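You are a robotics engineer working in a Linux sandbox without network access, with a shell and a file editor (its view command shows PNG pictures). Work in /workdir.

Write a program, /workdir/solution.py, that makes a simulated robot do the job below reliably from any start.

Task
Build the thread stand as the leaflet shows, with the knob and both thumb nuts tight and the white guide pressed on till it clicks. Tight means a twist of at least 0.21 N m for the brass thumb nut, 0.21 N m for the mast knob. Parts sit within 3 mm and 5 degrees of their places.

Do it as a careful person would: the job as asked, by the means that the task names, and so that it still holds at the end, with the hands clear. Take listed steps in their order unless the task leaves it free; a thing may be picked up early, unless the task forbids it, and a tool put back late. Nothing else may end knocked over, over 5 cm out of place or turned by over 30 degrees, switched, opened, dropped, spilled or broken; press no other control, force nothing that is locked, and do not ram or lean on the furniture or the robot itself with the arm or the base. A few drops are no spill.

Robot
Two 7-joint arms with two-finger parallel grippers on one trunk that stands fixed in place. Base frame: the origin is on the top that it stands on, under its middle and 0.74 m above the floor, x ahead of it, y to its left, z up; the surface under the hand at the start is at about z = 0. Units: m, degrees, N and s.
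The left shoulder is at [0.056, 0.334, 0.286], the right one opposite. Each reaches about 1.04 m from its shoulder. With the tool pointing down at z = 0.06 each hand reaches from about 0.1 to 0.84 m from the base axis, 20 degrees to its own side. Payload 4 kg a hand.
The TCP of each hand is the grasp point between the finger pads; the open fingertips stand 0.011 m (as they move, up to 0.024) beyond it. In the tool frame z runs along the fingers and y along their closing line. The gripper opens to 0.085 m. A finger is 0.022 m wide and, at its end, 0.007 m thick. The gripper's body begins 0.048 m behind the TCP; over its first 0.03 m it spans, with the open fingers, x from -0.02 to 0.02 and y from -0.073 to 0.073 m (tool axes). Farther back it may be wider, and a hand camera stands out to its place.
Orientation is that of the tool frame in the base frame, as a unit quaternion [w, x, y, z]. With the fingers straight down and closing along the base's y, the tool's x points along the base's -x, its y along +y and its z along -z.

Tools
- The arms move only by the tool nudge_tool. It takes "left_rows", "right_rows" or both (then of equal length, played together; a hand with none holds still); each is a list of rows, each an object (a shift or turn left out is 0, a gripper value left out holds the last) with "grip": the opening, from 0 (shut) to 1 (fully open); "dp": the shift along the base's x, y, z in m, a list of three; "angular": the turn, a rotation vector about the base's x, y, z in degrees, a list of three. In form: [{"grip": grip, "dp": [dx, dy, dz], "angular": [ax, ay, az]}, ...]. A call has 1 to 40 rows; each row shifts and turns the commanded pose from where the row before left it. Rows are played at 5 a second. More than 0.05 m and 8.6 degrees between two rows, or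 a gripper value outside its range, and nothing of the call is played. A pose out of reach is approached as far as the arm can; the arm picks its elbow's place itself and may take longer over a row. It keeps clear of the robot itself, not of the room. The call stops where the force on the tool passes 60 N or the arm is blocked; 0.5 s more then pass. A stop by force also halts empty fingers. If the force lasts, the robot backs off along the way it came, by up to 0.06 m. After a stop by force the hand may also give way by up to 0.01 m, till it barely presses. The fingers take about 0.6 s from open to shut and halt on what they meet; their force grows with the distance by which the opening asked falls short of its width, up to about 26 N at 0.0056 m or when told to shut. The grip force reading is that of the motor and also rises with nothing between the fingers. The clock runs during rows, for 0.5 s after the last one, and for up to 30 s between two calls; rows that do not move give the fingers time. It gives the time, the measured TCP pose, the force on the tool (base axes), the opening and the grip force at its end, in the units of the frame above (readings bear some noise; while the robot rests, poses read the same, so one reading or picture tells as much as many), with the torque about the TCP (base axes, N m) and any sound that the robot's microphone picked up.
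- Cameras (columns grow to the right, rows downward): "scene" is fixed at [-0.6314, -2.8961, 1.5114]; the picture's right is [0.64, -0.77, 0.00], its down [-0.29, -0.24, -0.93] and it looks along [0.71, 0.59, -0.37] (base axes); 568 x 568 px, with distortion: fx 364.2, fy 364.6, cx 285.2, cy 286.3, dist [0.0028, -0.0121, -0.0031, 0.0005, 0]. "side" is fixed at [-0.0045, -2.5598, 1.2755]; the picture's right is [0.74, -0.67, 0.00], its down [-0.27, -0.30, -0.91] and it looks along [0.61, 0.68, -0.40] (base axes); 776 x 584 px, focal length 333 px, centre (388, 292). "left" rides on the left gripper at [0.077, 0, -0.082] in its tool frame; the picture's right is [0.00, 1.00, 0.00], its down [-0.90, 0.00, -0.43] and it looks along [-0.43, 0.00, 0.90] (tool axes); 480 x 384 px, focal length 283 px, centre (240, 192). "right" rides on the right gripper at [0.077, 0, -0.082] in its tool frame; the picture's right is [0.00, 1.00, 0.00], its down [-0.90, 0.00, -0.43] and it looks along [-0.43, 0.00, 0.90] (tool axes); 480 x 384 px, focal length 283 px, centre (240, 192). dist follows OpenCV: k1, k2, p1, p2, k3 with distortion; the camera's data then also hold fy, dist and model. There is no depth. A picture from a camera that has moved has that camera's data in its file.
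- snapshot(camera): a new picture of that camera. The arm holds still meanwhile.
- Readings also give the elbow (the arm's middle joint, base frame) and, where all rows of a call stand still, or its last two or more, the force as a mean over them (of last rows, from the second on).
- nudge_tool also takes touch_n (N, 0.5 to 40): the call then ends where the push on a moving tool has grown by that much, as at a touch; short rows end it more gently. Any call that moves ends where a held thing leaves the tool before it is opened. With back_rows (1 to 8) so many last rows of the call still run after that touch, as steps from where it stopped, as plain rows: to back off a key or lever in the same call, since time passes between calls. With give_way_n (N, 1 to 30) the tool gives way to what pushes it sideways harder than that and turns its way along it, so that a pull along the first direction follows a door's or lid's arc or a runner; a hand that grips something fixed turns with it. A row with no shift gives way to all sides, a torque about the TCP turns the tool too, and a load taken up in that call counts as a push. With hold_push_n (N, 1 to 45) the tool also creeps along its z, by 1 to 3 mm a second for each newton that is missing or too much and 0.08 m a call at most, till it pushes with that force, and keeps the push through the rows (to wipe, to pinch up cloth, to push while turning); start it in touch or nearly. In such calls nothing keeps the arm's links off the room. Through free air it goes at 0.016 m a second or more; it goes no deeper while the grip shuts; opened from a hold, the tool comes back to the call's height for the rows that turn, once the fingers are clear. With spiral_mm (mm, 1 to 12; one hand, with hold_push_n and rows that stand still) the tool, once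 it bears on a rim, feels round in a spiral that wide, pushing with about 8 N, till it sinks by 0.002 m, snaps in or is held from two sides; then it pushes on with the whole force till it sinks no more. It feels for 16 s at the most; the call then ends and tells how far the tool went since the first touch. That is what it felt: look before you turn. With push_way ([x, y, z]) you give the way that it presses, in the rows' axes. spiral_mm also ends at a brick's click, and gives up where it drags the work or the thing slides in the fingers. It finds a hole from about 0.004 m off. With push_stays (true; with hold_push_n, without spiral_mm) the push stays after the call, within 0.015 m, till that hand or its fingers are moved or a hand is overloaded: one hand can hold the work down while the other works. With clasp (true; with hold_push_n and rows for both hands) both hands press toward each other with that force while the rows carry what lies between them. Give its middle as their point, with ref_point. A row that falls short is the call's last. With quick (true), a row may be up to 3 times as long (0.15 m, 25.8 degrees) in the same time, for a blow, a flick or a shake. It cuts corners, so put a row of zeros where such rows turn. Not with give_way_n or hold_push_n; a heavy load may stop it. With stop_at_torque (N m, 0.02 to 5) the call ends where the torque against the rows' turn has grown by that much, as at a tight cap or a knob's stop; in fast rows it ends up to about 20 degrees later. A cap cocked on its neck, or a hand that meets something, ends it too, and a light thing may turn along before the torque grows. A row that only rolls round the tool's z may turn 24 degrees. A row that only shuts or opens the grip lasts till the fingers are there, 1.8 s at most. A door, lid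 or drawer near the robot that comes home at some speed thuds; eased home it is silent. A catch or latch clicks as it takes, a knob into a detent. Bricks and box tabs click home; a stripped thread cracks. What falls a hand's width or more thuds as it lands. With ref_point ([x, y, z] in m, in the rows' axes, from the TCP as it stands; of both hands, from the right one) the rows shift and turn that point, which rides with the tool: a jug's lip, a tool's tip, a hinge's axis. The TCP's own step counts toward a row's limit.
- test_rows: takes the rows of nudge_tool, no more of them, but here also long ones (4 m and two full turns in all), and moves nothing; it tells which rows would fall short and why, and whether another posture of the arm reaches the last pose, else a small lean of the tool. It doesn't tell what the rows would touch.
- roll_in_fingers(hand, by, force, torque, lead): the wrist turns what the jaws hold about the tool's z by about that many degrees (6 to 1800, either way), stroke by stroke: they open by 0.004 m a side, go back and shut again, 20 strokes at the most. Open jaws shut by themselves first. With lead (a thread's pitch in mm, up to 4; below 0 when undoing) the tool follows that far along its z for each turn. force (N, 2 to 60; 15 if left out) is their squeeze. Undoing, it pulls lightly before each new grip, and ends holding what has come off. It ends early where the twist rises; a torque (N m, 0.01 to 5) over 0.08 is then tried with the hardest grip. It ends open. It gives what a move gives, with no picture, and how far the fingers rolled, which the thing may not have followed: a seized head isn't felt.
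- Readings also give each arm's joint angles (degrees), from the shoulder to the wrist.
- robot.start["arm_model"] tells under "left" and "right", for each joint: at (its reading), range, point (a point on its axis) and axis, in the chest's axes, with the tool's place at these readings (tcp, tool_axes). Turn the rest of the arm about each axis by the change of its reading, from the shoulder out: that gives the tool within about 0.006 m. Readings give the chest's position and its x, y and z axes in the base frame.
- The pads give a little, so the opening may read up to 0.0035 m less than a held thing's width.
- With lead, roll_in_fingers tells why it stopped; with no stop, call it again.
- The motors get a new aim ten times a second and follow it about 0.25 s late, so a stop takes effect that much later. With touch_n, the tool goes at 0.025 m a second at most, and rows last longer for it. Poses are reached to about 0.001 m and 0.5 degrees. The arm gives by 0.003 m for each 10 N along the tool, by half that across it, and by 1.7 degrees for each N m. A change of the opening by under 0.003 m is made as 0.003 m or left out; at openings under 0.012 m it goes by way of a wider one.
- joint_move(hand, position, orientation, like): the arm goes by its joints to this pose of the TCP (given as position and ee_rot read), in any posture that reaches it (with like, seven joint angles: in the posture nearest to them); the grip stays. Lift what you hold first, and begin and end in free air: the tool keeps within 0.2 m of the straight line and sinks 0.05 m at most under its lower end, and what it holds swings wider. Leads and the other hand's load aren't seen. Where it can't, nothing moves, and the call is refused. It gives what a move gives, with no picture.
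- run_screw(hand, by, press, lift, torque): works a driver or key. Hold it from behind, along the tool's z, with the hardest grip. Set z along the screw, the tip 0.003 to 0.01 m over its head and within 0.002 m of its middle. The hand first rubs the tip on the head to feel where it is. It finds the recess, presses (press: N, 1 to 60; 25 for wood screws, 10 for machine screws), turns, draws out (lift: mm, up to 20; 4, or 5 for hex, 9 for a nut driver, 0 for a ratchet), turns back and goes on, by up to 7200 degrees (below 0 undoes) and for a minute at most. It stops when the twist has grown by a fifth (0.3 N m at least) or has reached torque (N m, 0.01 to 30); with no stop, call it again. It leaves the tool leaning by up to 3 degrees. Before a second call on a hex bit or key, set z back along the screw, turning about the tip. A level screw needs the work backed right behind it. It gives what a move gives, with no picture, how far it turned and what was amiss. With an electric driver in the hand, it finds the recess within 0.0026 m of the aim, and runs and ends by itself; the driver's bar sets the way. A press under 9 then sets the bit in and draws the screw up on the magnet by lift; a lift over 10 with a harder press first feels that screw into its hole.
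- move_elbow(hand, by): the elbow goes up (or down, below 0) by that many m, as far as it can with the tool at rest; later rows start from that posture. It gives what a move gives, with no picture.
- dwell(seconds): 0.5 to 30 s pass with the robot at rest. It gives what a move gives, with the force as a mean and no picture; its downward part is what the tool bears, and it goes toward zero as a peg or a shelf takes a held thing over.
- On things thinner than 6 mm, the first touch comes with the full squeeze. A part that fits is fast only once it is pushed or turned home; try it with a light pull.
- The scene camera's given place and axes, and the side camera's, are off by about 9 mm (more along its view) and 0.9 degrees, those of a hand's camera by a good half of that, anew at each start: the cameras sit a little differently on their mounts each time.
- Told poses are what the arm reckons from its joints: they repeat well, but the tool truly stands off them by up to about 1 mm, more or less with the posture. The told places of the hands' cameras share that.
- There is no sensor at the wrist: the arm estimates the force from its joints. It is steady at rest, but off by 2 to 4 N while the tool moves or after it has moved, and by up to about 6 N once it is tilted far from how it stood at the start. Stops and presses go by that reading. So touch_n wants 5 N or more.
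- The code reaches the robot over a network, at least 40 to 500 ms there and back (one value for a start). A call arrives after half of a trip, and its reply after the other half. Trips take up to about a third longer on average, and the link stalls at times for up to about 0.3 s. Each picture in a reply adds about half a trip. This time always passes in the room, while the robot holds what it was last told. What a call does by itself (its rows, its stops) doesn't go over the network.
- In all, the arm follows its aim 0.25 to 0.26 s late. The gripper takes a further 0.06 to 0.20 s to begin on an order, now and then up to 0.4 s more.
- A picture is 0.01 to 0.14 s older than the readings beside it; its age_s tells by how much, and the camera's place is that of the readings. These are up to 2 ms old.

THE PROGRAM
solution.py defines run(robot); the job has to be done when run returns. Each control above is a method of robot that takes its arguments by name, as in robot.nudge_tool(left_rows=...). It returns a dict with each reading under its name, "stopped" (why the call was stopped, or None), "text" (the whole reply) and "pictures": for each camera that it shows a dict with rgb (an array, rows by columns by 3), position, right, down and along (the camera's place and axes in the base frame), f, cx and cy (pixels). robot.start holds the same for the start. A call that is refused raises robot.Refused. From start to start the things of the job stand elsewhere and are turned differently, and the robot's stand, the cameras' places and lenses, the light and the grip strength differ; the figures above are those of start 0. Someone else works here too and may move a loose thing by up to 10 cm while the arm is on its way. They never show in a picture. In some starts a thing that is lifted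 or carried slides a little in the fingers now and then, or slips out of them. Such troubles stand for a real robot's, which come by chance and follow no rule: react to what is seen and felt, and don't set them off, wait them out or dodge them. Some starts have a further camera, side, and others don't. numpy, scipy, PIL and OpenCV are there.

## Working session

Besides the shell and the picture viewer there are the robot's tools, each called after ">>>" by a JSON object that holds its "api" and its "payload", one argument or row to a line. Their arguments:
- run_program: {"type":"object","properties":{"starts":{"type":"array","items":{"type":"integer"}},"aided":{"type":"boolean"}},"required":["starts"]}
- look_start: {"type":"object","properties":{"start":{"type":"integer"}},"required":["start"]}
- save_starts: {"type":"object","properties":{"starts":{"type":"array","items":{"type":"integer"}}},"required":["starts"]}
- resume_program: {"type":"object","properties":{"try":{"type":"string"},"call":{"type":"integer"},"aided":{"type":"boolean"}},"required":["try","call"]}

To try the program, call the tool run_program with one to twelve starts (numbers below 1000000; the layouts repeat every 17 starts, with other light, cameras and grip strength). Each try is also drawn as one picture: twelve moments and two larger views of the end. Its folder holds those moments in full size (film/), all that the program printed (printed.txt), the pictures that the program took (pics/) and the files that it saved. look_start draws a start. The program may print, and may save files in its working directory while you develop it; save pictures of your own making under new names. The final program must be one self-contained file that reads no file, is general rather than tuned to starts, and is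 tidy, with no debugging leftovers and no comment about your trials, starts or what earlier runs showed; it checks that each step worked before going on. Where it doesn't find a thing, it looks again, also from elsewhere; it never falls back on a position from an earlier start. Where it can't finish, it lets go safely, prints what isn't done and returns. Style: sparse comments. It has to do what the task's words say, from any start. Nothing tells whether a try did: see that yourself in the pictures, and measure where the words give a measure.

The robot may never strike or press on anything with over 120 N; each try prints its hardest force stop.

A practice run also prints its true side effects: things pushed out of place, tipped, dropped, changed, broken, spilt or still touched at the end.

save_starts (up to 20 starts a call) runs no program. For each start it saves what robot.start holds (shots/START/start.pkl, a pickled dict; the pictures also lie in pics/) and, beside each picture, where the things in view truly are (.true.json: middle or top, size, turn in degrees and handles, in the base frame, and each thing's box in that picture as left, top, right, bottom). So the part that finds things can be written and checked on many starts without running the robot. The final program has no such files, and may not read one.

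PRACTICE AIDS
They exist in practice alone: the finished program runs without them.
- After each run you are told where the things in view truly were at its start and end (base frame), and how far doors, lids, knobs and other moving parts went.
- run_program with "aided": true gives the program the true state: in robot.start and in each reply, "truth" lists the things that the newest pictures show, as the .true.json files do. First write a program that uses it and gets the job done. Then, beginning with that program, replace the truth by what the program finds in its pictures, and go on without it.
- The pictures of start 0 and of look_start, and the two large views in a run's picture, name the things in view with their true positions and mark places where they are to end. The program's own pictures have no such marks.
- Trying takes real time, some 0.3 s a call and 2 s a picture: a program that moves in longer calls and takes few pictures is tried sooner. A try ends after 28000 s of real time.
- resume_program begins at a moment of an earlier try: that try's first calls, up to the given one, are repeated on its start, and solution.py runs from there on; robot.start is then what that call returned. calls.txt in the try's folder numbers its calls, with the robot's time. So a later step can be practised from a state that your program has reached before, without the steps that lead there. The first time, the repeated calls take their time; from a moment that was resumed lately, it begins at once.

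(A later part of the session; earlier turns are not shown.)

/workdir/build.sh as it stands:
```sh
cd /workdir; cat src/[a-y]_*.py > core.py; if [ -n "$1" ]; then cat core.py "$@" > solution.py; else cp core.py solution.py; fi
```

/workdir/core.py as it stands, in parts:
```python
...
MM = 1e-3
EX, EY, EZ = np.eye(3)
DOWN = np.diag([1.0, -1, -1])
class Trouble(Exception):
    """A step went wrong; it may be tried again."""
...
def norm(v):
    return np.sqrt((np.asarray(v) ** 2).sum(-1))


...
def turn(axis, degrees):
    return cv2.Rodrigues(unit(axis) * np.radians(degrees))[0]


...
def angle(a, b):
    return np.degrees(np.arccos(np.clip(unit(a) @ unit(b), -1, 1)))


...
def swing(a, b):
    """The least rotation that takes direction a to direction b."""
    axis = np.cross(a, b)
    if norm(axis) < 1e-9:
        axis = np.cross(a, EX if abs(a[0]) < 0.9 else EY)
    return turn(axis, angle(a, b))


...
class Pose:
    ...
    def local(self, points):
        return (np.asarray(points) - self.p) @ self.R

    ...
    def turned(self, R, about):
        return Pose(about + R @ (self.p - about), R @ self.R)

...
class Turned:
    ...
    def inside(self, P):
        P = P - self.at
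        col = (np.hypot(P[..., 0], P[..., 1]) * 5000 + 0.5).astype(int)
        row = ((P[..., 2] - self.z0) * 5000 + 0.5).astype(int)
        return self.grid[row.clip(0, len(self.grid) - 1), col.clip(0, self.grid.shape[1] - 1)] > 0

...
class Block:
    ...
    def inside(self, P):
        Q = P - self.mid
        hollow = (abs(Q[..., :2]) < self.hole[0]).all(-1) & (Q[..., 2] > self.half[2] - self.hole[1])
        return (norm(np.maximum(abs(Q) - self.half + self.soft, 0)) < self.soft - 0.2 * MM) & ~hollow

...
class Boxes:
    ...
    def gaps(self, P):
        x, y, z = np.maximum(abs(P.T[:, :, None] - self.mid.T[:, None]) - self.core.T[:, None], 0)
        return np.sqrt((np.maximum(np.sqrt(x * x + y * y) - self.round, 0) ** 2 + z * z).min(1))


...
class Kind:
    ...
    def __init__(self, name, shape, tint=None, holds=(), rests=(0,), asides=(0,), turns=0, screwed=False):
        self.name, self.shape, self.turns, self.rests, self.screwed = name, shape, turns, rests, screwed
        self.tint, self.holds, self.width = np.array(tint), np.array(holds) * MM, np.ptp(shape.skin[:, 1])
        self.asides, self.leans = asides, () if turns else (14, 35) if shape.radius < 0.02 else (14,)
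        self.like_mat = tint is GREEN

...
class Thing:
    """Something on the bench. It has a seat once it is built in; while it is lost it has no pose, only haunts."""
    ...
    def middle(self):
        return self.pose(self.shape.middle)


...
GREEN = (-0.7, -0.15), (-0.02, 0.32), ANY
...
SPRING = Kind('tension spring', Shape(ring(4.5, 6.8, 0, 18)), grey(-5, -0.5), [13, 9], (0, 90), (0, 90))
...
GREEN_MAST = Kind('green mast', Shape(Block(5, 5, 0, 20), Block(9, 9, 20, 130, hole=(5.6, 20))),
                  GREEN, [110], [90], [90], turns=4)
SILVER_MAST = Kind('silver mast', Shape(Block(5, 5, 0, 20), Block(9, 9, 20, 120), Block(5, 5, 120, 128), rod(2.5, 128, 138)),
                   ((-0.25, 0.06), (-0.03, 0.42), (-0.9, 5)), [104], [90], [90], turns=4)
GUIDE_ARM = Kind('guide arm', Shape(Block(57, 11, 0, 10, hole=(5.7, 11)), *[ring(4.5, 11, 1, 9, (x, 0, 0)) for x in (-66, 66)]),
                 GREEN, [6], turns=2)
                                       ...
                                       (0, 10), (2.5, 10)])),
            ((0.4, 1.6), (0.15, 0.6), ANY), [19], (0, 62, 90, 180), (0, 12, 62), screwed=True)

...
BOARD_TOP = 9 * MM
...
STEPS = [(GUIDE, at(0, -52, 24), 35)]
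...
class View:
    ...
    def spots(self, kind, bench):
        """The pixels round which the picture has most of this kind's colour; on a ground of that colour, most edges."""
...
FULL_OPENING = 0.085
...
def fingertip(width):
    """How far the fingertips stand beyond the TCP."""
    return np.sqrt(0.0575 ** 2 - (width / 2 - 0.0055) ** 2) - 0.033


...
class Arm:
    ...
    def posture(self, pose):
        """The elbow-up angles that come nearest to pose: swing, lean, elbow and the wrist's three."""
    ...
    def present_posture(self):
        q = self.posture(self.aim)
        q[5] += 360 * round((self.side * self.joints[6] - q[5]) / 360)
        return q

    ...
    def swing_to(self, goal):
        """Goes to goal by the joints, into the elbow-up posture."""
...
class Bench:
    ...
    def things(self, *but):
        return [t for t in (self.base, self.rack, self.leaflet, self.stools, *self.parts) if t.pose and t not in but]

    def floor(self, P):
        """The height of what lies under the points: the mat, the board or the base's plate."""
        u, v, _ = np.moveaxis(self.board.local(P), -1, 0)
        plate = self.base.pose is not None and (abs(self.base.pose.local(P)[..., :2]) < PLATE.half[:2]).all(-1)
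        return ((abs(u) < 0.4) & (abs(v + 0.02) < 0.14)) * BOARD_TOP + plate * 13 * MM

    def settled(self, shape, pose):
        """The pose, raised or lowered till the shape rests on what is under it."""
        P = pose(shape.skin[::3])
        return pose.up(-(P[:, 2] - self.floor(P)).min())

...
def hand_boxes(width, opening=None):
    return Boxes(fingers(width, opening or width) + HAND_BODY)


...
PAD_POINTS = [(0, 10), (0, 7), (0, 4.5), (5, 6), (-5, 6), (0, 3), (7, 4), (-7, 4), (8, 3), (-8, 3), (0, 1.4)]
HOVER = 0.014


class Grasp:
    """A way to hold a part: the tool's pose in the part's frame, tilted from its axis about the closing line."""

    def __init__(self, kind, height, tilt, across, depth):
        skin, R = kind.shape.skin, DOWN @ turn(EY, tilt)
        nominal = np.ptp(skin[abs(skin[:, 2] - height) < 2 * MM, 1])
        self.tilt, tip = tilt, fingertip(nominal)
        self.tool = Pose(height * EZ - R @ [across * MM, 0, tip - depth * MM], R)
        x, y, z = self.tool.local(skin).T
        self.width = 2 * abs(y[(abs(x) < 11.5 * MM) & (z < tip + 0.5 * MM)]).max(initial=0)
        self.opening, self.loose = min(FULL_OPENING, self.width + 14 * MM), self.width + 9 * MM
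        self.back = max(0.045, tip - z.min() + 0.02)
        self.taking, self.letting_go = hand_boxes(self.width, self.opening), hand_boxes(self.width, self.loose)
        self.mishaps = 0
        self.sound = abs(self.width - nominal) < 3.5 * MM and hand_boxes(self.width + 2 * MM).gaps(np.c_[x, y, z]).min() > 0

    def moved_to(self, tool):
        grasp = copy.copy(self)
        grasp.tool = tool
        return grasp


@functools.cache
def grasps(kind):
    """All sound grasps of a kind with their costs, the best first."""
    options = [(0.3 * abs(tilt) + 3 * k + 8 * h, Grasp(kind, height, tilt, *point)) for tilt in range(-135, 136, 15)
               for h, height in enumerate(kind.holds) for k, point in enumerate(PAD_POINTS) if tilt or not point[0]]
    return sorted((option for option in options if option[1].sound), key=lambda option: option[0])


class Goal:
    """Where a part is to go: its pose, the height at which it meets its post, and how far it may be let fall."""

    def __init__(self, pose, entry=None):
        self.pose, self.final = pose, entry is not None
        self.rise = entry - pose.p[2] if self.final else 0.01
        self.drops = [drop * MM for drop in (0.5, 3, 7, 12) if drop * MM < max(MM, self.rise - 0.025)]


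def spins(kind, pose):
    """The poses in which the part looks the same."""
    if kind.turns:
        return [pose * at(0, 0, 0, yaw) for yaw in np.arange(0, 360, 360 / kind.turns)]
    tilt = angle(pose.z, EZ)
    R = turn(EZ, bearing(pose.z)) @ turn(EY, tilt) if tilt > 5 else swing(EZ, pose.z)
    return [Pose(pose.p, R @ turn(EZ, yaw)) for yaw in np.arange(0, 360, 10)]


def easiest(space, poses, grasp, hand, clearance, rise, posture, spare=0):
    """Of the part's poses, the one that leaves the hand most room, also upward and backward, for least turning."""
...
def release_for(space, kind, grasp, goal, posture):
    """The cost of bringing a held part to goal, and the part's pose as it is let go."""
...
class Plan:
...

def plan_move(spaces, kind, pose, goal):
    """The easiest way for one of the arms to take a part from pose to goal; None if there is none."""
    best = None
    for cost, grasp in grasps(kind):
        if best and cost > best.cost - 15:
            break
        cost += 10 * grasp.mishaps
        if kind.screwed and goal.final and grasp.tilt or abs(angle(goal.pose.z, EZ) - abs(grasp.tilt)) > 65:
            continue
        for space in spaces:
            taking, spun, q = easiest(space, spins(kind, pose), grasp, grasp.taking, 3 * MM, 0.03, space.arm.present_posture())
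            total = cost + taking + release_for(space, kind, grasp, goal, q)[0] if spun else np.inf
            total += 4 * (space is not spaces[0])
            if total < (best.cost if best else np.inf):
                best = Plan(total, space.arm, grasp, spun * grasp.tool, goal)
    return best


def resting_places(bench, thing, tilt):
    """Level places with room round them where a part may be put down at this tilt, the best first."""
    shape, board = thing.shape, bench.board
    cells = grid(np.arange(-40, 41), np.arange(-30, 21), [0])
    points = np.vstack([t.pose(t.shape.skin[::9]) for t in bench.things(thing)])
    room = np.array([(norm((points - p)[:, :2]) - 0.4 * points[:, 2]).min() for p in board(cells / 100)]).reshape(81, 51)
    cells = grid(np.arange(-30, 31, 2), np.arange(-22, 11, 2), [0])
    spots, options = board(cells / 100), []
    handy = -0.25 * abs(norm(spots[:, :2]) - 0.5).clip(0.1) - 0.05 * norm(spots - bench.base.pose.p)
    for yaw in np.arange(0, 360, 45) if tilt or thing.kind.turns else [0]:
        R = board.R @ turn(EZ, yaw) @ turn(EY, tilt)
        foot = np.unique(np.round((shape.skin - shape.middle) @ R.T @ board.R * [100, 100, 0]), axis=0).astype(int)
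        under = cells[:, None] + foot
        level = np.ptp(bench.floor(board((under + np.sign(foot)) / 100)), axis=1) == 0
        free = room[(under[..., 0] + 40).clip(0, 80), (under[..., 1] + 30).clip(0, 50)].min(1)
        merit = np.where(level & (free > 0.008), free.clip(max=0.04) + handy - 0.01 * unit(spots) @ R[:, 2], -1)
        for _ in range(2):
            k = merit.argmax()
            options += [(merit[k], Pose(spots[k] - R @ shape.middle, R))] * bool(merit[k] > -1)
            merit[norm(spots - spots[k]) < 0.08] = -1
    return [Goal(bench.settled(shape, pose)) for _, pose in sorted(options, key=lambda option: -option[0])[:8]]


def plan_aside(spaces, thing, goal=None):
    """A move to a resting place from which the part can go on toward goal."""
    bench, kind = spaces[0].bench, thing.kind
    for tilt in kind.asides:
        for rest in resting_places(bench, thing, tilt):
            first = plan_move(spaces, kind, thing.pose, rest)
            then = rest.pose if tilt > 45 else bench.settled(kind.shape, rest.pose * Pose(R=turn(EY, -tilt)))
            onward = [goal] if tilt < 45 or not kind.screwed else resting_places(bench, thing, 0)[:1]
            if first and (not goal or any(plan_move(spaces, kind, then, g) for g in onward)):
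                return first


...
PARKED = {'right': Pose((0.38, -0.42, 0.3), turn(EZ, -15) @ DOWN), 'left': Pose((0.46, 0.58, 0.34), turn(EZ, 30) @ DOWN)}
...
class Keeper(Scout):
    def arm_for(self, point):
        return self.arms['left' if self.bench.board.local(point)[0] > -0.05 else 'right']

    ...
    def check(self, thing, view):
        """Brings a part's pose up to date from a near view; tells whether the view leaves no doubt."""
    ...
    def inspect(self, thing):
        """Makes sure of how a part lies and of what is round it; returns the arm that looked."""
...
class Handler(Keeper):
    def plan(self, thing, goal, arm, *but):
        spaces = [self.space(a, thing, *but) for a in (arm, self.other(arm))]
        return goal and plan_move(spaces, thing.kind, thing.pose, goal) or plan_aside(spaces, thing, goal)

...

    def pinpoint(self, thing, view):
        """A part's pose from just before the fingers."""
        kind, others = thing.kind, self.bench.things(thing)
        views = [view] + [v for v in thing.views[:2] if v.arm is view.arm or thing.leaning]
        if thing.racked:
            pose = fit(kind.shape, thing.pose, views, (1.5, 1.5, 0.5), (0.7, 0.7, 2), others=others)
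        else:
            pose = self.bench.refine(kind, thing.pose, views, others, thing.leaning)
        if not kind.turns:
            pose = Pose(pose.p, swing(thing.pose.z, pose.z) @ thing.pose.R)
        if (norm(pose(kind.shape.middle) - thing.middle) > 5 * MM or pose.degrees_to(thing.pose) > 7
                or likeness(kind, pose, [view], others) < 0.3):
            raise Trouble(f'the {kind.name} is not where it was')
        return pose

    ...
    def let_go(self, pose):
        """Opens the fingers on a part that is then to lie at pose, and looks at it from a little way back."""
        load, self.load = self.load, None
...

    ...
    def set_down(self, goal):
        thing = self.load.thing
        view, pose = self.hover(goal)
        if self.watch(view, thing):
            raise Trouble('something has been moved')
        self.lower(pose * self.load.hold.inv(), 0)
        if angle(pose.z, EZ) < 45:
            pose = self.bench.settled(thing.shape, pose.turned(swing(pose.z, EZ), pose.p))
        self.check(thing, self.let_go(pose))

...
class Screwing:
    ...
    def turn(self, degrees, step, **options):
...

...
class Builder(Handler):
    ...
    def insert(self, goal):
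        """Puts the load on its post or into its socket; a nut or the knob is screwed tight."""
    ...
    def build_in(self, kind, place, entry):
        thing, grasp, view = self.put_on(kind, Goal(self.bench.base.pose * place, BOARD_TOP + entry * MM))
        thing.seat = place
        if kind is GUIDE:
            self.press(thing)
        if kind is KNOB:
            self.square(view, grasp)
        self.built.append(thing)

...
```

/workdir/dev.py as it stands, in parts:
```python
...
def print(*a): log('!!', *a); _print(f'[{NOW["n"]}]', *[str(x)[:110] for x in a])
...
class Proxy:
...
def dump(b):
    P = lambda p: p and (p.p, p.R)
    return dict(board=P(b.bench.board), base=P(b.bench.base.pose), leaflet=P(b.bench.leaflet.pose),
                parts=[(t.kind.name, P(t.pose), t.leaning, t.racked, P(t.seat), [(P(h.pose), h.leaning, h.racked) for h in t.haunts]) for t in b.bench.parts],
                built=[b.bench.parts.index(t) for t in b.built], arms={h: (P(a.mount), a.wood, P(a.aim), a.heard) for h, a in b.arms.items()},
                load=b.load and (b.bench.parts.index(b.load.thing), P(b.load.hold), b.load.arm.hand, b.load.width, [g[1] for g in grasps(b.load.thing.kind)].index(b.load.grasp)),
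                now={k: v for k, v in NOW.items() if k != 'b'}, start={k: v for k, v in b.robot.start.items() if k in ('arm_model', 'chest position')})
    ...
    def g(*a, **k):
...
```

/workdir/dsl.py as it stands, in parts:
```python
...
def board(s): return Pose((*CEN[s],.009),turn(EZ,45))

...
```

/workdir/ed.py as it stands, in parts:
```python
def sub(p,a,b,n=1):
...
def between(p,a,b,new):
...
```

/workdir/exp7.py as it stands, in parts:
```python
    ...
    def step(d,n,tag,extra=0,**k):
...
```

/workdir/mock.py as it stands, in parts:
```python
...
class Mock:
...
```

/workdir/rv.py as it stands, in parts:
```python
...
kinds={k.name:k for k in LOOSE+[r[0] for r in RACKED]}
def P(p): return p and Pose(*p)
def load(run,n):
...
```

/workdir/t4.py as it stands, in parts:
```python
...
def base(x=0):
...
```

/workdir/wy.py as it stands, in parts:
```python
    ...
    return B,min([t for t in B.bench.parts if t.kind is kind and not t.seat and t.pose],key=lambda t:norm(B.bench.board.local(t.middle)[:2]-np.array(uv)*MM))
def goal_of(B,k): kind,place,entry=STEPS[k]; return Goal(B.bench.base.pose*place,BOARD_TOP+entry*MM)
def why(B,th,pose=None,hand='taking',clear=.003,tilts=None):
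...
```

```bash
cd /workdir && for s in 1 2 5 13 15 16; do echo "== $s"; grep "plan:" runs/018_start$s/log.txt | awk '{printf "%s/%s/t%s ", substr($2,1,1),$4,$6} END{print ""}'; grep "tighten\|skew\|crack" runs/018_start$s/log.txt | tr -d '\n' | sed 's/ tighten: / /g; s/turned //g; s/range //g' | cut -c1-600; echo; done
```

```text
== 1
l/67/t-90 r/100/t60 r/18/t0 r/34/t0 l/18/t0 l/32/t0 r/35/t0 l/34/t0 r/46/t-15 r/20/t0 l/20/t0 l/61/t0 l/104/t45 l/115/t-60 r/14/t0 r/17/t0 r/13/t0 r/23/t0 r/24/t0 l/22/t0 r/3/t0 l/19/t-15 r/5/t0 l/32/t30 l/32/t0 l/34/t0 l/12/t0 
 True 2218 -130 130  True 2212 -130 130  False 422 -130 130  False 1788 -130 130  True 2219 -130 130  skew: -7.2  skew: -0.5 

== 2
r/113/t-60 r/18/t0 r/33/t0 l/18/t0 l/32/t0 r/35/t0 l/35/t0 r/19/t0 l/50/t15 r/22/t0 r/51/t0 l/49/t0 r/15/t0 n//t l/53/t45 l/78/t60 l/78/t-30 l/57/t-45 l/14/t0 l/3/t0 r/5/t0 r/15/t0 l/85/t-30 l/29/t0 l/4/t0 
 True 2294 -130 130  False 1985 -130 130  True 2389 -130 130  True 2242 -130 130  skew: -5.4  skew: 0.8 

== 5
r/78/t90 r/106/t60 r/18/t0 r/33/t0 l/21/t0 l/32/t0 r/34/t0 l/34/t0 r/40/t-15 r/19/t0 l/23/t0 l/33/t0 r/56/t0 n//t l/75/t-30 r/80/t45 r/80/t45 l/80/t-30 l/34/t-15 l/40/t-30 l/11/t0 l/19/t0 r/5/t0 r/96/t45 r/81/t45 l/30/t0 l/16/t0 
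 False 2254 -130 130  False 2337 -130 130  True 2390 -130 130  False 1732 -130 130  True 2303 -130 130  False 596 -130 130  False 1527 -130 130  True 2212 -130 130  skew: -7.9  skew: -2.3  skew: -1.6  skew: -0.5 

== 13
r/94/t45 r/18/t0 r/33/t0 l/21/t0 l/32/t0 r/35/t0 l/34/t0 l/26/t0 l/48/t15 r/20/t0 r/54/t0 l/53/t0 r/16/t0 l/38/t30 r/95/t60 l/4/t0 r/5/t0 l/18/t15 l/31/t0 l/5/t0 
 True 2219 -130 130  False 534 -130 130  True 2215 -130 130  False 422 -130 130  True 2215 -130 130  skew: 0.4 

== 15
r/57/t90 l/100/t-30 r/21/t0 r/33/t0 l/21/t0 l/32/t0 r/35/t0 l/34/t0 r/59/t-30 r/21/t0 l/88/t-45 r/20/t0 r/60/t0 r/49/t0 r/15/t0 l/14/t0 l/12/t0 l/28/t15 r/4/t0 l/17/t15 l/32/t0 l/7/t0 
 False 2255 -130 130  True 2506 -130 130  True 2213 -130 130  False 348 -130 130  False 735 -130 130  False 1884 -130 130  True 2231 -130 130  skew: -6.4  skew: -0.1 

== 16
r/82/t-90 r/101/t45 r/18/t0 r/33/t0 l/18/t0 l/32/t0 r/35/t0 l/35/t0 r/22/t0 n//t l/69/t30 l/86/t-60 l/88/t-60 l/73/t30 r/19/t0 r/51/t0 r/56/t0 l/15/t0 l/58/t90 r/80/t60 l/42/t-90 l/59/t60 l/4/t0 r/5/t0 r/87/t45 l/30/t0 l/14/t0 
 True 2217 -130 130  False 1166 -130 130  True 2222 -130 130  True 2231 -130 130  skew: -7.0  skew: -0.2 
```

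```bash
cd /workdir && f(){ n=$(grep -n "$2" runs/018_start$1/log.txt | head -1 | cut -d: -f1); sed -n $((n-$3)),$((n+$4))p runs/018_start$1/log.txt | sed 's/J3,7.*e0\.[0-9]*//; s/ t[0-9.]* / /' | cut -c1-150; echo ----; }; f 5 "is amiss" 10 16; f 5 "does not go on" 30 3; grep -h -i "fall short" runs/010*/printed.txt | head -3 | cut -c1-300
```

```text
   view 56 #224 look_at
 check: True brass thumb nut [324.5, 62.1, 6.6] s0.89 
 plan: left cost 23 tilt 0 tool [0.0, 0.0, 29.4] w 27.2 to [66.0, -52.0, 50.8] 
   #225 l2 [325.8, 61.7, 73.8] F[0.3, -0.4, 0.8] w41.5   
   view 57 #226 take
 pinpoint: [-0.0, 0.2, 0.3] 1.3deg like 0.86 
   #227 l12 [324.4, 62.3, 29.4] F[0.0, 0.2, 1.7] w41.5  {'touch_n': 9} 
   #228 l1 [324.7, 62.5, 29.4] F[0.4, 0.3, 0.4] w0.0   
   #229 l1 [324.8, 62.4, 29.6] F[0.4, 0.3, 0.3] w41.2   
   #230 l3 [324.3, 61.1, 74.9] F[0.4, -1.1, 0.7] w41.2   
!! the grip on the brass thumb nut is amiss
   #231 l8 [325.2, 54.0, 227.1] F[0.4, 0.1, 0.4] w85.3   
   view 58 #232 look_at
 seek: brass thumb nut [358.0, 1.3, 6.2] s0.89 
   #233 l4 [358.6, 28.3, 110.5] F[0.2, -0.4, 0.0] w85.3   
   view 59 #234 look_at
 check: True brass thumb nut [358.1, 1.6, 5.6] s0.94 
 plan: left cost 33 tilt 0 tool [0.0, 0.0, 30.9] w 27.2 to [66.0, -52.0, 50.8] 
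   #235 l4 [356.9, 0.4, 74.3] F[0.7, 0.9, 1.2] w40.9   
   view 60 #236 take
 pinpoint: [-0.0, 0.0, 0.7] 0.2deg like 0.89 
   #237 l12 [357.3, 2.4, 30.2] F[-0.3, -0.4, 0.9] w40.9  {'touch_n': 9} 
   #238 l1 [357.2, 2.4, 30.3] F[-0.1, -0.2, 1.5] w27.9   
   #239 l4 [357.8, 2.6, 60.7] F[-0.9, -1.3, -0.9] w27.9   
   #240 l28 [65.6, -51.7, 105.0] F[-0.5, -0.5, 0.8] w27.9   
   view 61 #241 hover
 fit_held: [-0.7, -0.4, 0.3] [0.5, 0.0, -0.0] e0.74  
----
   #400 r12 [-70.9, -201.7, 21.9] F[0.6, -1.4, 1.5] w31.6  {'touch_n': 9} 
   #401 r1 [-71.0, -201.8, 21.0] F[0.7, -0.8, 1.1] w18.0   
   #402 r4 [-71.4, -201.9, 51.4] F[1.4, 0.3, -2.9] w18.0   
   #403 r38 [0.7, 12.0, 273.7] F[1.5, -0.7, 0.0] w18.0   
   view 100 #404 hover
 fit_held: [0.1, 0.0, -6.4] [-0.1, 2.2, 0.0] e0.48  
   #405 r1 [0.7, 15.8, 269.7] F[1.2, -0.9, 0.1] w18.0   
   view 101 #406 hover
 fit_held: [0.3, -0.1, 1.1] [-0.0, -0.1, -0.2] e0.49  
 true_place: [2.2, -0.1, 0.0] 
   #407 r14 [2.8, 15.9, 247.0] F[1.2, -0.7, 1.3] w18.0  {'touch_n': 7} {'stopped': 'row 14 : the force on the tool changed by as much as was asked; th
 lower: left 10.1 of 19.5, off [0.5, 0.6] 
   #408 r8 [3.4, 15.8, 247.0] F[0.7, -0.9, 8.9] w18.0  {'hold_push_n': 10} 
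   #409 r6 [2.4, 15.2, 267.0] F[0.5, -0.1, -3.0] w18.0   
   #410 r1 [-0.0, 14.6, 269.8] F[1.2, 0.3, -2.1] w18.0   
   view 102 #411 hover
 fit_held: [0.5, 0.4, -0.0] [-0.3, -0.3, 0.3] e0.51  
 true_place: [2.1, 0.2, 0.0] 
   #412 r15 [2.6, 15.6, 246.9] F[0.8, -0.4, 1.5] w18.0  {'touch_n': 7} {'stopped': 'row 14 : the force on the tool changed by as much as was asked; th
 lower: left 10.3 of 19.5, off [0.8, 0.4] 
   #413 r8 [2.8, 15.3, 246.8] F[0.5, -1.4, 8.5] w18.0  {'hold_push_n': 10} 
   #414 r6 [1.7, 16.0, 267.2] F[1.4, -0.5, -2.4] w18.0   
   #415 r1 [-0.3, 13.8, 270.0] F[0.3, 0.3, -0.9] w18.0   
   view 103 #416 hover
 fit_held: [0.0, -0.2, 0.8] [0.1, -0.2, -0.2] e0.51  
 true_place: [2.0, 0.3, 0.0] 
   #417 r14 [2.7, 15.1, 247.0] F[1.3, -0.7, 2.2] w18.0  {'touch_n': 7} {'stopped': 'row 13 : the force on the tool changed by as much as was asked; th
 lower: left 9.8 of 19.5, off [0.8, 0.3] 
   #418 r8 [2.3, 14.8, 246.9] F[0.6, -0.7, 9.0] w18.0  {'hold_push_n': 10} 
   #419 r6 [1.7, 14.7, 267.5] F[-0.2, -0.5, -2.6] w18.0   
!! the silver mast does not go on
   #420 r3 [1.7, 14.2, 288.2] F[0.1, 0.0, -2.6] w18.0   
   #421 r37 [-20.2, -199.6, 41.4] F[1.5, -0.3, 0.0] w18.0   
   view 104 #422 hover
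----
{'stopped': None, 'text': "right hand would fall short: row 2 (row 2: the arm would meet the robot's body; short by 0.239 m and 0.0 degrees; no clear posture reaches the last pose from here; it does with the tool turned by [-30.0, 0.0, 0.0] degrees about the base axes)", 'right hand would fall short
{'stopped': None, 'text': 'right hand would fall short: row 2 (row 2: joint 4, 7 at its end (1 is at the shoulder); short by 0.034 m and 0.0 degrees; no clear posture reaches the last pose from here; it does with the tool turned by [-15.0, 0.0, 0.0] degrees about the base axes)', 'right hand would f
{'stopped': None, 'text': "right hand would fall short: row 2 (row 2: the arm would meet the robot's body; short by 0.018 m and 0.0 degrees; no clear posture reaches the last pose from here; it does with the tool turned by [-15.0, 0.0, 0.0] degrees about the base axes)", 'right hand would fall short
```

```bash
cd /workdir && g(){ awk "/^STEP $2 /{f=1} f{print; n++} n>=$3{exit}" runs/018_start$1/log.txt | grep -v "view " | sed 's/J3,7.*e0\.[0-9]*//; s/ t[0-9.]* / /' | cut -c1-130; echo ----; }; g 5 16 22; g 16 16 18; g 2 16 8; cat runs/018_start*/printed.txt | grep -v "fell short\|no free way" | cut -c1-100
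```

```text
STEP 16 silver mast after call 393 cpu 102
   #394 r17 [-429.6, -344.5, 290.9] F[1.3, 0.1, -0.1] w27.6   
   #395 l19 [-10.0, -188.6, 145.9] F[0.7, 0.7, 1.2] w84.9   
 check: True silver mast [-23.4, -201.6, -0.5] s0.52 
 plan: right cost 96 tilt 45 tool [-20.8, 0.0, 113.5] w 18.0 to [0.0, 32.0, 127.8] 
   #397 l19 [335.6, 304.5, 331.5] F[-0.9, -0.5, -0.1] w84.9   
   #398 r21 [-103.1, -205.6, 53.3] F[1.3, 0.3, 1.3] w31.6   
 pinpoint: [-2.8, -1.7, 3.2] 1.3deg like 0.46 
   #400 r12 [-70.9, -201.7, 21.9] F[0.6, -1.4, 1.5] w31.6  {'touch_n': 9} 
   #401 r1 [-71.0, -201.8, 21.0] F[0.7, -0.8, 1.1] w18.0   
   #402 r4 [-71.4, -201.9, 51.4] F[1.4, 0.3, -2.9] w18.0   
   #403 r38 [0.7, 12.0, 273.7] F[1.5, -0.7, 0.0] w18.0   
 fit_held: [0.1, 0.0, -6.4] [-0.1, 2.2, 0.0] e0.48  
   #405 r1 [0.7, 15.8, 269.7] F[1.2, -0.9, 0.1] w18.0   
 fit_held: [0.3, -0.1, 1.1] [-0.0, -0.1, -0.2] e0.49  
 true_place: [2.2, -0.1, 0.0] 
   #407 r14 [2.8, 15.9, 247.0] F[1.2, -0.7, 1.3] w18.0  {'touch_n': 7} {'stopped': 'row 14 : the force on the tool changed by as m
 lower: left 10.1 of 19.5, off [0.5, 0.6] 
----
STEP 16 silver mast after call 387 cpu 143
   #388 r23 [-479.3, -344.4, 290.8] F[0.4, -0.3, -0.3] w27.5   
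   #389 l15 [33.9, -149.5, 131.6] F[-0.1, -0.4, 0.3] w85.1   
 check: True silver mast [19.3, -200.9, -0.6] s0.83 
 plan: right cost 87 tilt 45 tool [-19.4, 0.0, 113.5] w 18.0 to [-0.0, 32.0, 127.8] 
   #391 l15 [286.4, 303.9, 330.7] F[-0.2, 0.5, 1.4] w85.1   
   #392 r21 [-60.1, -202.0, 54.2] F[3.1, 2.1, -1.1] w31.7   
 pinpoint: [1.1, 2.9, 1.1] 0.9deg like 0.68 
   #394 r12 [-22.7, -200.7, 19.9] F[2.2, 1.2, -1.0] w31.7  {'touch_n': 9} 
   #395 r1 [-23.5, -200.8, 19.7] F[2.5, 1.5, -1.6] w17.9   
   #396 r4 [-23.2, -200.5, 50.4] F[1.7, 2.4, -3.0] w17.9   
   #397 r38 [-0.2, 11.5, 276.8] F[-0.8, 1.7, -1.0] w17.9   
 fit_held: [0.2, 0.2, -0.6] [-0.2, -0.3, -0.0] e0.59  
 true_place: [0.8, -0.4, 0.0] 
   #399 r15 [0.3, 12.0, 242.3] F[-0.8, 1.2, -1.2] w17.9  {'touch_n': 7} 
----
STEP 16 silver mast after call 367 cpu 98
   #368 r8 [-111.2, -212.7, 160.2] F[3.1, -0.4, 2.2] w85.2   
 check: False silver mast [-120.0, -220.3, 3.4] s0.61 
   #370 r36 [-140.2, -199.8, 159.5] F[2.0, -2.1, 0.8] w85.2   
 check: True silver mast [-118.5, -220.5, 0.5] s0.70 
 plan: left cost 85 tilt -30 tool [16.3, 0.0, 118.2] w 18.0 to [0.0, 32.0, 127.8] 
----
[281] the cone holder slipped out
[434] the cone holder is not to be found
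[503] the grip on the cone holder is amiss
[577] the grip on the cone holder is amiss
[656] the grip on the cone holder is amiss
[692] the cone holder does not go on
[789] the guide arm did not come up
[857] The thread stand is built.
[156] there is no way to take the tension spring
[160] there is no way to take the tension spring
[164] there is no way to take the tension spring
[168] there is no way to take the tension spring
[172] there is no way to take the tension spring
[176] there is no way to take the tension spring
[180] there is no way to take the tension spring
[184] there is no way to take the tension spring
[188] there is no way to take the tension spring
[192] there is no way to take the tension spring
[196] there is no way to take the tension spring
[196] Stopped: the tension spring could not be fitted. Not done: tension spring, brass thumb nut, br
[404] The thread stand is built.
[447] The thread stand is built.
[461] The thread stand is built.
[350] the green mast did not come up
[443] The thread stand is built.
[230] the grip on the brass thumb nut is amiss
[419] the silver mast does not go on
[523] The thread stand is built.
[40] there is no way to take the china guide
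[42] there is no way to take the china guide
[44] there is no way to take the china guide
[46] there is no way to take the china guide
[48] there is no way to take the china guide
[50] there is no way to take the china guide
[52] there is no way to take the china guide
[54] there is no way to take the china guide
[56] there is no way to take the china guide
[58] there is no way to take the china guide
[60] there is no way to take the china guide
[62] there is no way to take the china guide
[62] Stopped: the china guide could not be fitted. Not done: china guide, tension disc, tension disc
```

```bash
cd /workdir && cat rv.py | head -30 && cat mk.py && cat ed.py && python3 - <<'E'
import json,glob,numpy as np
for s in (0,1,2,3,5,6,8,9,10,11,12,13,15,16):
    fs=glob.glob(f'shots/{s}/**/*.true.json',recursive=True); best=(9,'')
    for f in fs:
        d=json.load(open(f)); d=d if isinstance(d,list) else d.get('things',d)
        for o in d:
            c=o.get('centre') or o.get('middle')
            if c and c[2]<.2 and c[2]>-.05: best=min(best,(round(float(np.hypot(*c[:2])),3),o['name']))
    print(s,best,end='; ')
E
```

```text
"""load logged views with their state"""
from dsl import *
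kinds={k.name:k for k in LOOSE+[r[0] for r in RACKED]}
def P(p): return p and Pose(*p)
def load(run,n):
    d=raw(f'{run}/v{n:03d}.pkl'); a=FA(d['hand']); a.mount=Pose(*d['mount']); a.wood=d['cast']; a.pose=Pose(*d['tcp']); a.width=d['width']
    v=View(d,a); v.tag=d['tag']; v.number=n; v.truth=d['truth']; v.t=d['t']; e=v.state=d['extra']
    B=v.bench=Bench(); B.board=B.rack.pose=B.stools.pose=P(e['board']); B.base.pose=P(e['base']); B.leaflet.pose=P(e['leaflet'])
    for nm,p,le,ra,se,la in e['parts']:
        t=Thing(kinds[nm],P(p),le,ra); t.seat=P(se); B.parts.append(t)
    v.held=e['load'] and B.parts[e['load'][0]]; v.hold=e['load'] and P(e['load'][1]); v.grasp=e['load'] and grasps(v.held.kind)[e['load'][4]][1]
    return v
def tags(run): return [(k+1,pickle.load(open(f,'rb'))['tag']) for k,f in enumerate(sorted(glob.glob(run+'/v[0-9]*.pkl')))]
def sheet(T,cols):
    T=list(T)
    while len(T)%cols: T.append(0*T[0])
    cv2.imwrite('v.png',np.vstack([np.hstack(T[i:i+cols]) for i in range(0,len(T),cols)]))
def full(v,scale=1,over=True):
    im=cv2.resize(np.ascontiguousarray(v.rgb[:,:,::-1]),None,fx=scale,fy=scale,interpolation=cv2.INTER_CUBIC)
    for t in v.bench.things() if over else ():
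        if t.kind in(LEAFLET,STOOLS,RACK): continue
        for p in (v.outline(t.shape,t.pose,(),t is v.held)[1]+.5)*scale-.5: cv2.circle(im,(int(p[0]*8),int(p[1]*8)),5,(255,255,0),-1,cv2.LINE_AA,3)
    cv2.putText(im,f'{v.number} {v.tag}',(3,13),0,.5,(0,255,255),1); return im
if __name__=='__main__':
    run=glob.glob(f'runs/{sys.argv[1]}')[0]
    sheet([full(load(run,abs(int(n))),float(sys.argv[3]),int(n)>0) for n in sys.argv[4:]],int(sys.argv[2]))
"""mk.py [stop=N] [state=FILE] [extra.py..]: dev build"""
import sys,os,base64,pickle
os.system('sh build.sh dev.py'); s=open('solution.py').read()
for a in sys.argv[1:]:
    if a.startswith('stop='): s+=f'STOP = {a[5:]}\n'
    elif a.startswith('state='):
        d=pickle.load(open(a[6:],'rb')); d=d.get('extra',d); print('resume at call',d['now']['n']); s+=f'STATE = {base64.b64encode(pickle.dumps(d))!r}\n'
    else: s+=open(a).read()
open('solution.py','w').write(s)
def sub(p,a,b,n=1):
    p=p if '/' in p or p.endswith('.py') else __import__('glob').glob(f'src/{p}_*.py')[0]
    s=open(p).read(); assert s.count(a)>=1,(p,a); open(p,'w').write(s.replace(a,b) if n==0 else s.replace(a,b,n))
def between(p,a,b,new):
    p=p if '/' in p or p.endswith('.py') else __import__('glob').glob(f'src/{p}_*.py')[0]
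    s=open(p).read(); i=s.index(a); j=s.index(b,i+1) if b else len(s); open(p,'w').write(s[:i]+new+s[j:])
0 (0.247, 'purple yarn cone'); 1 (0.323, 'purple yarn cone'); 2 (0.278, 'cone holder'); 3 (0.205, 'cone holder'); 5 (0.142, 'purple yarn cone'); 6 (0.221, 'purple yarn cone'); 8 (0.246, 'purple yarn cone'); 9 (0.154, 'purple yarn cone'); 10 (0.191, 'purple yarn cone'); 11 (0.252, 'purple yarn cone'); 12 (0.213, 'cone holder'); 13 (0.132, 'purple yarn cone'); 15 (0.218, 'purple yarn cone'); 16 (0.23, 'cone holder'); 
```

```bash
cd /workdir && cp -r src src_c7 && python3 - <<'E'
from ed import *
between('h','class Grasp:','    def moved_to','''class Grasp:
    """A way to hold a part where it is so wide: the tool, turned by R in the part's frame, has that spot on its pads."""

    def __init__(self, kind, spot, wide, R, across, depth):
        self.tilt, tip = round(angle(R[:, 2], -EZ)), fingertip(wide)
        self.tool = Pose(spot - R @ [across * MM, 0, tip - depth * MM], R)
        x, y, z = self.tool.local(kind.shape.skin).T
        self.width = 2 * abs(y[(abs(x) < 11.5 * MM) & (z < tip + 0.5 * MM)]).max(initial=0)
        self.opening, self.loose = min(FULL_OPENING, self.width + 14 * MM), self.width + 9 * MM
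        self.back = max(0.045, tip - z.min() + 0.02)
        self.taking, self.letting_go = hand_boxes(self.width, self.opening), hand_boxes(self.width, self.loose)
        self.mishaps = 0
        self.sound = abs(self.width - wide) < 3.5 * MM and hand_boxes(self.width + 2 * MM).gaps(np.c_[x, y, z]).min() > 0

    def snug(self):
        grasp = copy.copy(self)
        grasp.opening, grasp.taking = self.loose, self.letting_go
        return grasp

''')
between('h','@functools.cache','def spins','''@functools.cache
def grasps(kind):
    """All sound grasps of a kind with their costs, the best first; a short part that lies may be taken by its ends."""
    shape, options = kind.shape, []
    for (h, height), tilt in itertools.product(enumerate(kind.holds), range(-135, 136, 15)):
        wide = np.ptp(shape.skin[abs(shape.skin[:, 2] - height) < 2 * MM, 1])
        options += [(0.3 * abs(tilt) + 3 * k + 8 * h, Grasp(kind, height * EZ, wide, DOWN @ turn(EY, tilt), *point))
                    for k, point in enumerate(PAD_POINTS) if tilt or not point[0]]
    for k, side in itertools.product(range(3), (-90, 90)) if kind.rolls and shape.height < 0.06 else ():
        options.append((45 + 3 * k, Grasp(kind, shape.middle, shape.height, turn(EX, side) @ DOWN, *PAD_POINTS[k])))
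    return sorted((option for option in options if option[1].sound), key=lambda option: option[0])


class Goal:
    """Where a part is to go: its pose, the height at which it meets its post, and how far it may be let fall."""

    def __init__(self, shape, pose, entry=None):
        self.pose, self.final = pose, entry is not None
        self.rise = entry - pose.p[2] if self.final else 0.01
        slack = self.rise - min(0.025, max(0.012, 0.6 * shape.height)) if self.final else 0
        self.drops = [drop * MM for drop in (0.5, 3, 7, 12) if drop * MM < max(MM, slack)]


''')
between('h','def plan_move','def resting_places','''def plan_move(spaces, kind, pose, goal, steepest=135, clearance=ROOMY):
    """The easiest way for one of the arms to take a part from pose to goal; None if there is none."""
    best, poses = None, spins(kind, pose)
    if kind is SPRING:
        poses += spins(kind, pose * Pose().turned(DOWN, kind.shape.middle))
    for cost, grasp in grasps(kind):
        if best and cost > best.cost - 15:
            break
        if goal.final and grasp.tilt > steepest * (not kind.screwed) or abs(angle(goal.pose.z, EZ) - grasp.tilt) > 65:
            continue
        cost += 10 * grasp.mishaps
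        grasp = grasp if clearance >= ROOMY else grasp.snug()
        for space in spaces:
            taking, spun, q = easiest(space, poses, grasp, grasp.taking, clearance, 0.03, space.arm.present_posture())
            total = cost + taking + release_for(space, kind, grasp, goal, q)[0] if spun else np.inf
            total += 4 * (space is not spaces[0])
            if total < (best.cost if best else np.inf):
                best = Plan(total, space.arm, grasp, spun * grasp.tool, goal)
    return best


''')
sub('h','HOVER = 0.014','HOVER = 0.014\nROOMY, TIGHT = 3 * MM, 1 * MM  # room round the hand as it takes a part')
sub('h','[Goal(bench.settled(shape, pose))','[Goal(shape, bench.settled(shape, pose))')
between('h','def plan_aside',None,'''def plan_aside(spaces, thing, goal, tilts, steepest, clearance):
    """A move to a resting place, at one of these tilts, from which the part can go on toward goal."""
    bench, kind = spaces[0].bench, thing.kind
    for tilt in tilts:
        onward = [goal] + (resting_places(bench, thing, 0)[:1] if tilt > 45 and 0 in kind.asides else [])
        failures = 0
        for rest in resting_places(bench, thing, tilt):
            first = failures < 3 and plan_move(spaces, kind, thing.pose, rest, clearance=clearance)
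            failures += not first
            then = rest.pose if tilt > 45 else bench.settled(kind.shape, rest.pose * Pose(R=turn(EY, -tilt)))
            if first and (not goal or any(plan_move(spaces, kind, then, g, steepest) for g in onward[::-1])):
                return first
''')
sub('c',"self.like_mat = tint is GREEN","self.like_mat, self.rolls = tint is GREEN, not turns and max(rests) > 0")
between('k','    def plan(self','    def pinpoint','''    def plan(self, thing, goal, arm, clearance, *but):
        """Rather than fit a part with a steeply tilted hand, stands it up nearby first."""
        spaces, kind = [self.space(a, thing, *but) for a in (arm, self.other(arm))], thing.kind
        standing, lying = ([tilt for tilt in kind.asides if (tilt < 45) == up] for up in (True, False))
        return (goal and plan_move(spaces, kind, thing.pose, goal, 30, clearance)
                or plan_aside(spaces, thing, goal, standing, 30, clearance)
                or goal and plan_move(spaces, kind, thing.pose, goal, 135, clearance)
                or plan_aside(spaces, thing, goal, lying, 135, clearance))

    def fetch(self, thing, goal):
        """Takes up a part on its way to goal, or else the part that is in its way; tells where that goes next."""
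        arm = self.inspect(thing)
        near = [t for t in self.bench.parts if t.pose and not t.seat and t is not thing and norm(t.middle - thing.middle) < 0.22]
        near.sort(key=lambda t: norm((t.middle - thing.middle)[:2]) - t.middle[2])
        for clearance in (ROOMY, TIGHT):
            plan = self.plan(thing, goal, arm, clearance)
            if plan:
                self.take(thing, plan)
                return plan.goal
            for other in near[:4] if goal and self.plan(thing, goal, arm, clearance, *near[:4]) else ():
                if self.plan(thing, goal, arm, clearance, other) and self.plan(other, None, arm, clearance):
                    return self.fetch(other, None)
        raise Trouble(f'there is no way to take the {thing.kind.name}')

''')
sub('l','Goal(self.bench.base.pose * place,','Goal(kind.shape, self.bench.base.pose * place,')
sub('wy.py','Goal(B.bench','Goal(kind.shape,B.bench')
sub('dev.py',"[g[1] for g in grasps(b.load.thing.kind)].index(b.load.grasp)","[g[1].letting_go for g in grasps(b.load.thing.kind)].index(b.load.grasp.letting_go)")
E
grep -n "Goal(\|plan_aside\|\.plan(" src/*.py t26.py | cut -c1-120
cat > mc.py <<'E'
"""mc.py seed count [kind substring]: random drops, planning chain offline"""
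from rv import *
import mock,time
def state(run,k):
    e=pickle.load(open(f'{run}/state{k}.pkl','rb')); B=Builder(mock.Mock(0)); b=B.bench
    b.board=b.rack.pose=b.stools.pose=P(e['board']); b.base.pose=P(e['base']); b.leaflet.pose=P(e['leaflet'])
    for nm,p,le,ra,se,la in e['parts']:
        t=Thing(kinds[nm],P(p),le,ra); t.seat=P(se); b.parts.append(t)
    B.built=[b.parts[i] for i in e['built']]
    for a in B.arms.values(): a.swing_to(PARKED[a.hand])
    return B
def case(seed,only=None):
    r=np.random.default_rng(seed)
    while 1:
        s=r.choice([1,2,5,13,15,16]); k=r.choice([0,1,5,7,9,11,13,14,15,16,17,18]); kind,place,entry=STEPS[k]
        if not only or only in kind.name: break
    B=state(f'runs/018_start{s}',k); b=B.bench; goal=Goal(kind.shape,b.base.pose*place,BOARD_TOP+entry*MM)
    th=min([t for t in b.parts if t.kind is kind and not t.seat],key=lambda t:norm(t.middle-goal.pose.p)); o=th.middle
    while 1:
        tilt=r.choice(kind.rests); R=turn(EZ,r.uniform(0,360))@turn(EY,tilt); c=o+r.uniform(0,.6)*(goal.pose.p-o)+r.normal(0,.05,3)
        pose=b.settled(kind.shape,Pose(c-R@kind.shape.middle,R)); S=pose(kind.shape.skin); u,v,_=b.board.local(pose(kind.shape.middle))
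        if np.ptp(b.floor(S))==0 and v>-.26 and u<.45 and norm(c[:2])>.13 and all(norm(t.pose(t.shape.skin[::2])[:,None]-S[::9]).min()>3*MM and not t.shape.inside(t.pose.local(S)).any() for t in b.things(th)): break
    th.pose,th.racked,th.leaning=pose,False,False
    return B,th,goal,f'{seed} s{s} {kind.name[:14]} t{tilt} ({u*1e3:.0f},{v*1e3:.0f}):'
def chain(B,th,goal):
    out=[]; b=B.bench
    B.inspect=lambda t:B.arm_for(t.middle)
    def take(t,plan):
        first=plan.arm.posture(plan.standoff); out.append(f"{'*'*(t is not th)}{plan.arm.hand[0]}{plan.cost:.0f}/{plan.grasp.tilt}{'e'*(abs(plan.grasp.tool.R[2,1])>.9)}{'s'*(plan.grasp.opening==plan.grasp.loose)}"); B.last=t
    B.take=take
    for _ in range(7):
        try: step=B.fetch(th,goal)
        except Trouble: return out+['FAIL']
        if step is goal: return out
        pose=step.pose
        if angle(pose.z,EZ)<45: pose=b.settled(B.last.shape,pose.turned(swing(pose.z,EZ),pose.p))
        B.last.pose,B.last.racked=pose,False
    return out+['LOOP']
if __name__=='__main__':
    for seed in range(int(sys.argv[1]),int(sys.argv[1])+int(sys.argv[2])):
        B,th,goal,name=case(seed,(sys.argv+[None])[3]); t=time.time(); print(name,*chain(B,th,goal),f'{time.time()-t:.0f}s',flush=True)
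E
sh build.sh; export OMP_NUM_THREADS=1; (timeout 500 python3 mc.py 0 60 > o1.txt 2>&1 &) ; timeout 500 python3 mc.py 100 60 > o2.txt 2>&1; cat o1.txt o2.txt | wc -l; cat o1.txt o2.txt | awk '{t=$NF+0} /FAIL|LOOP|rror/ || t>25 || NF>9' | cut -c1-150
```

```text
src/h_plan.py:149:    return [Goal(shape, bench.settled(shape, pose)) for _, pose in sorted(options, key=lambda option: 
src/h_plan.py:152:def plan_aside(spaces, thing, goal, tilts, steepest, clearance):
src/k_handle.py:11:                or plan_aside(spaces, thing, goal, standing, 30, clearance)
src/k_handle.py:13:                or plan_aside(spaces, thing, goal, lying, 135, clearance))
src/k_handle.py:21:            plan = self.plan(thing, goal, arm, clearance)
src/k_handle.py:25:            for other in near[:4] if goal and self.plan(thing, goal, arm, clearance, *near[:4]) else 
src/k_handle.py:26:                if self.plan(thing, goal, arm, clearance, other) and self.plan(other, None, arm, clea
src/l_build.py:202:        thing, grasp, view = self.put_on(kind, Goal(kind.shape, self.bench.base.pose * place, BOARD_T
14
TypeError: can't multiply sequence by non-int of type 'numpy.bool'
```

```bash
cd /workdir && sed -i "s/'e'\*(abs(plan.grasp.tool.R\[2,1\])>.9)/'e'*int(abs(plan.grasp.tool.R[2,1])>.9)/; s/'s'\*(plan.grasp.opening==plan.grasp.loose)/'s'*int(plan.grasp.opening==plan.grasp.loose)/" mc.py; export OMP_NUM_THREADS=1; (timeout 540 python3 mc.py 0 60 > o1.txt 2>&1 &) ; timeout 540 python3 mc.py 100 60 > o2.txt 2>&1; cat o1.txt o2.txt | wc -l; cat o1.txt o2.txt | awk '{t=$NF+0} /FAIL|LOOP|rror/ || t>25 || NF>9' | cut -c1-150
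```

```text
114
0 s16 orange yarn co t95 (324,45): l38/90 r58/60 l11/0 8s
1 s5 purple yarn co t95 (-276,53): r39/90 r73/60 r4/0 11s
4 s15 mast knob t180 (80,-178): FAIL 16s
12 s13 brass thumb nu t180 (-169,-70): r139/120s r92/45 r25/0 19s
17 s15 guide arm t0 (26,-24): FAIL 7s
24 s5 brass thumb nu t180 (-254,-64): r146/120s r93/45 r24/0 19s
26 s16 cone holder t96 (138,6): l68/90 r76/60 r16/0 8s
28 s13 guide arm t0 (121,-3): FAIL 4s
29 s16 china guide t180 (-29,50): FAIL 26s
53 s15 china guide t180 (-82,56): r131/135 r114/60 r23/0 10s
103 s13 brass thumb nu t90 (-304,-10): r120/60 r25/0 2s
104 s15 guide arm t0 (-18,-28): FAIL 7s
105 s2 orange yarn co t95 (314,77): l67/60 l10/0 4s
110 s13 mast knob t180 (204,-6): FAIL 16s
113 s2 china guide t180 (180,104): r129/135 r113/60 r24/0 9s
117 s1 guide arm t0 (25,-26): FAIL 7s
119 s5 mast knob t90 (148,64): l79/90 r45/45 r11/0 15s
120 s2 guide arm t0 (4,-19): FAIL 7s
125 s5 guide arm t0 (31,-180): FAIL 4s
150 s13 china guide t180 (-136,-218): r119/120 r116/60 r24/0 6s
154 s2 orange yarn co t95 (322,29): l65/60 l10/0 2s
155 s1 brass thumb nu t180 (-283,-223): r139/120s r123/60 r24/0 18s
157 s1 brass thumb nu t180 (-357,-50): FAIL 21s
```

```bash
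cd /workdir && python3 - <<'E'
from ed import *
sub('h',"slack = self.rise - min(0.025, max(0.012, 0.6 * shape.height)) if self.final else 0","slack = self.rise - np.clip(0.6 * shape.height, 0.012, 0.025) if self.final else 0.004 + 0.004 * (pose.z[2] < 0.7)")
sub('c',"(0, 62, 90, 180), (0, 12, 62), screwed","(0, 62, 90, 180), (0, 12, 62, 90), screwed")
sub('c',"GREEN, [110], [90]","GREEN, [110, 70], [90]")
sub('c',"[104], [90]","[104, 70], [90]")
sub('h',"""    for (h, height), tilt in itertools.product(enumerate(kind.holds), range(-135, 136, 15)):
        wide = np.ptp(shape.skin[abs(shape.skin[:, 2] - height) < 2 * MM, 1])
        options += [(0.3 * abs(tilt) + 3 * k + 8 * h, Grasp(kind, height * EZ, wide, DOWN @ turn(EY, tilt), *point))
""","""    spots = [(8 * k, height * EZ) for k, height in enumerate(kind.holds)]
    spots += [(30, spots[0][1] + x * EX) for x in (-0.04, 0.04) if kind is GUIDE_ARM]
    for (cost, spot), tilt in itertools.product(spots, range(-135, 136, 15)):
        wide = np.ptp(shape.skin[abs(shape.skin[:, 2] - spot[2]) < 2 * MM, 1])
        options += [(cost + 0.3 * abs(tilt) + 3 * k, Grasp(kind, spot, wide, DOWN @ turn(EY, tilt), *point))
""")
sub('k',"""        if angle(pose.z, EZ) < 45:
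            pose = self.bench.settled(thing.shape, pose.turned(swing(pose.z, EZ), pose.p))
        self.check(thing, self.let_go(pose))""","""        if angle(pose.z, EZ) < 45:
            pose = pose.turned(swing(pose.z, EZ), pose.p)
        self.check(thing, self.let_go(self.bench.settled(thing.shape, pose)))""")
E
sh build.sh; export OMP_NUM_THREADS=1; cat > /tmp/a.py <<'E'
import sys; sys.path.insert(0,'/workdir')
from mc import *
for seed in map(int,sys.argv[1:]):
    B,th,goal,name=case(seed); t=time.time(); print(name,*chain(B,th,goal),f'{time.time()-t:.0f}s',flush=True)
E
(python3 /tmp/a.py 4 12 17 28 29 53 > o1.txt 2>&1 &) ; python3 /tmp/a.py 104 110 117 125 155 157 > o2.txt 2>&1; sleep 20; cat o1.txt o2.txt
```

```text
4 s15 mast knob t180 (80,-178): r130/120s r72/60 r11/0 26s
12 s13 brass thumb nu t180 (-169,-70): r134/120s r89/45 r25/0 21s
17 s15 guide arm t0 (26,-24): FAIL 17s
28 s13 guide arm t0 (121,-3): FAIL 6s
29 s16 china guide t180 (-29,50): FAIL 24s
53 s15 china guide t180 (-82,56): r141/135 l109/30 4s
104 s15 guide arm t0 (-18,-28): FAIL 17s
110 s13 mast knob t180 (204,-6): l149/120s r71/60 l13/0 25s
117 s1 guide arm t0 (25,-26): FAIL 16s
125 s5 guide arm t0 (31,-180): FAIL 8s
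155 s1 brass thumb nu t180 (-283,-223): r134/120s r120/60 r24/0 17s
157 s1 brass thumb nu t180 (-357,-50): r139/135s r114/60 r24/0 18s
```

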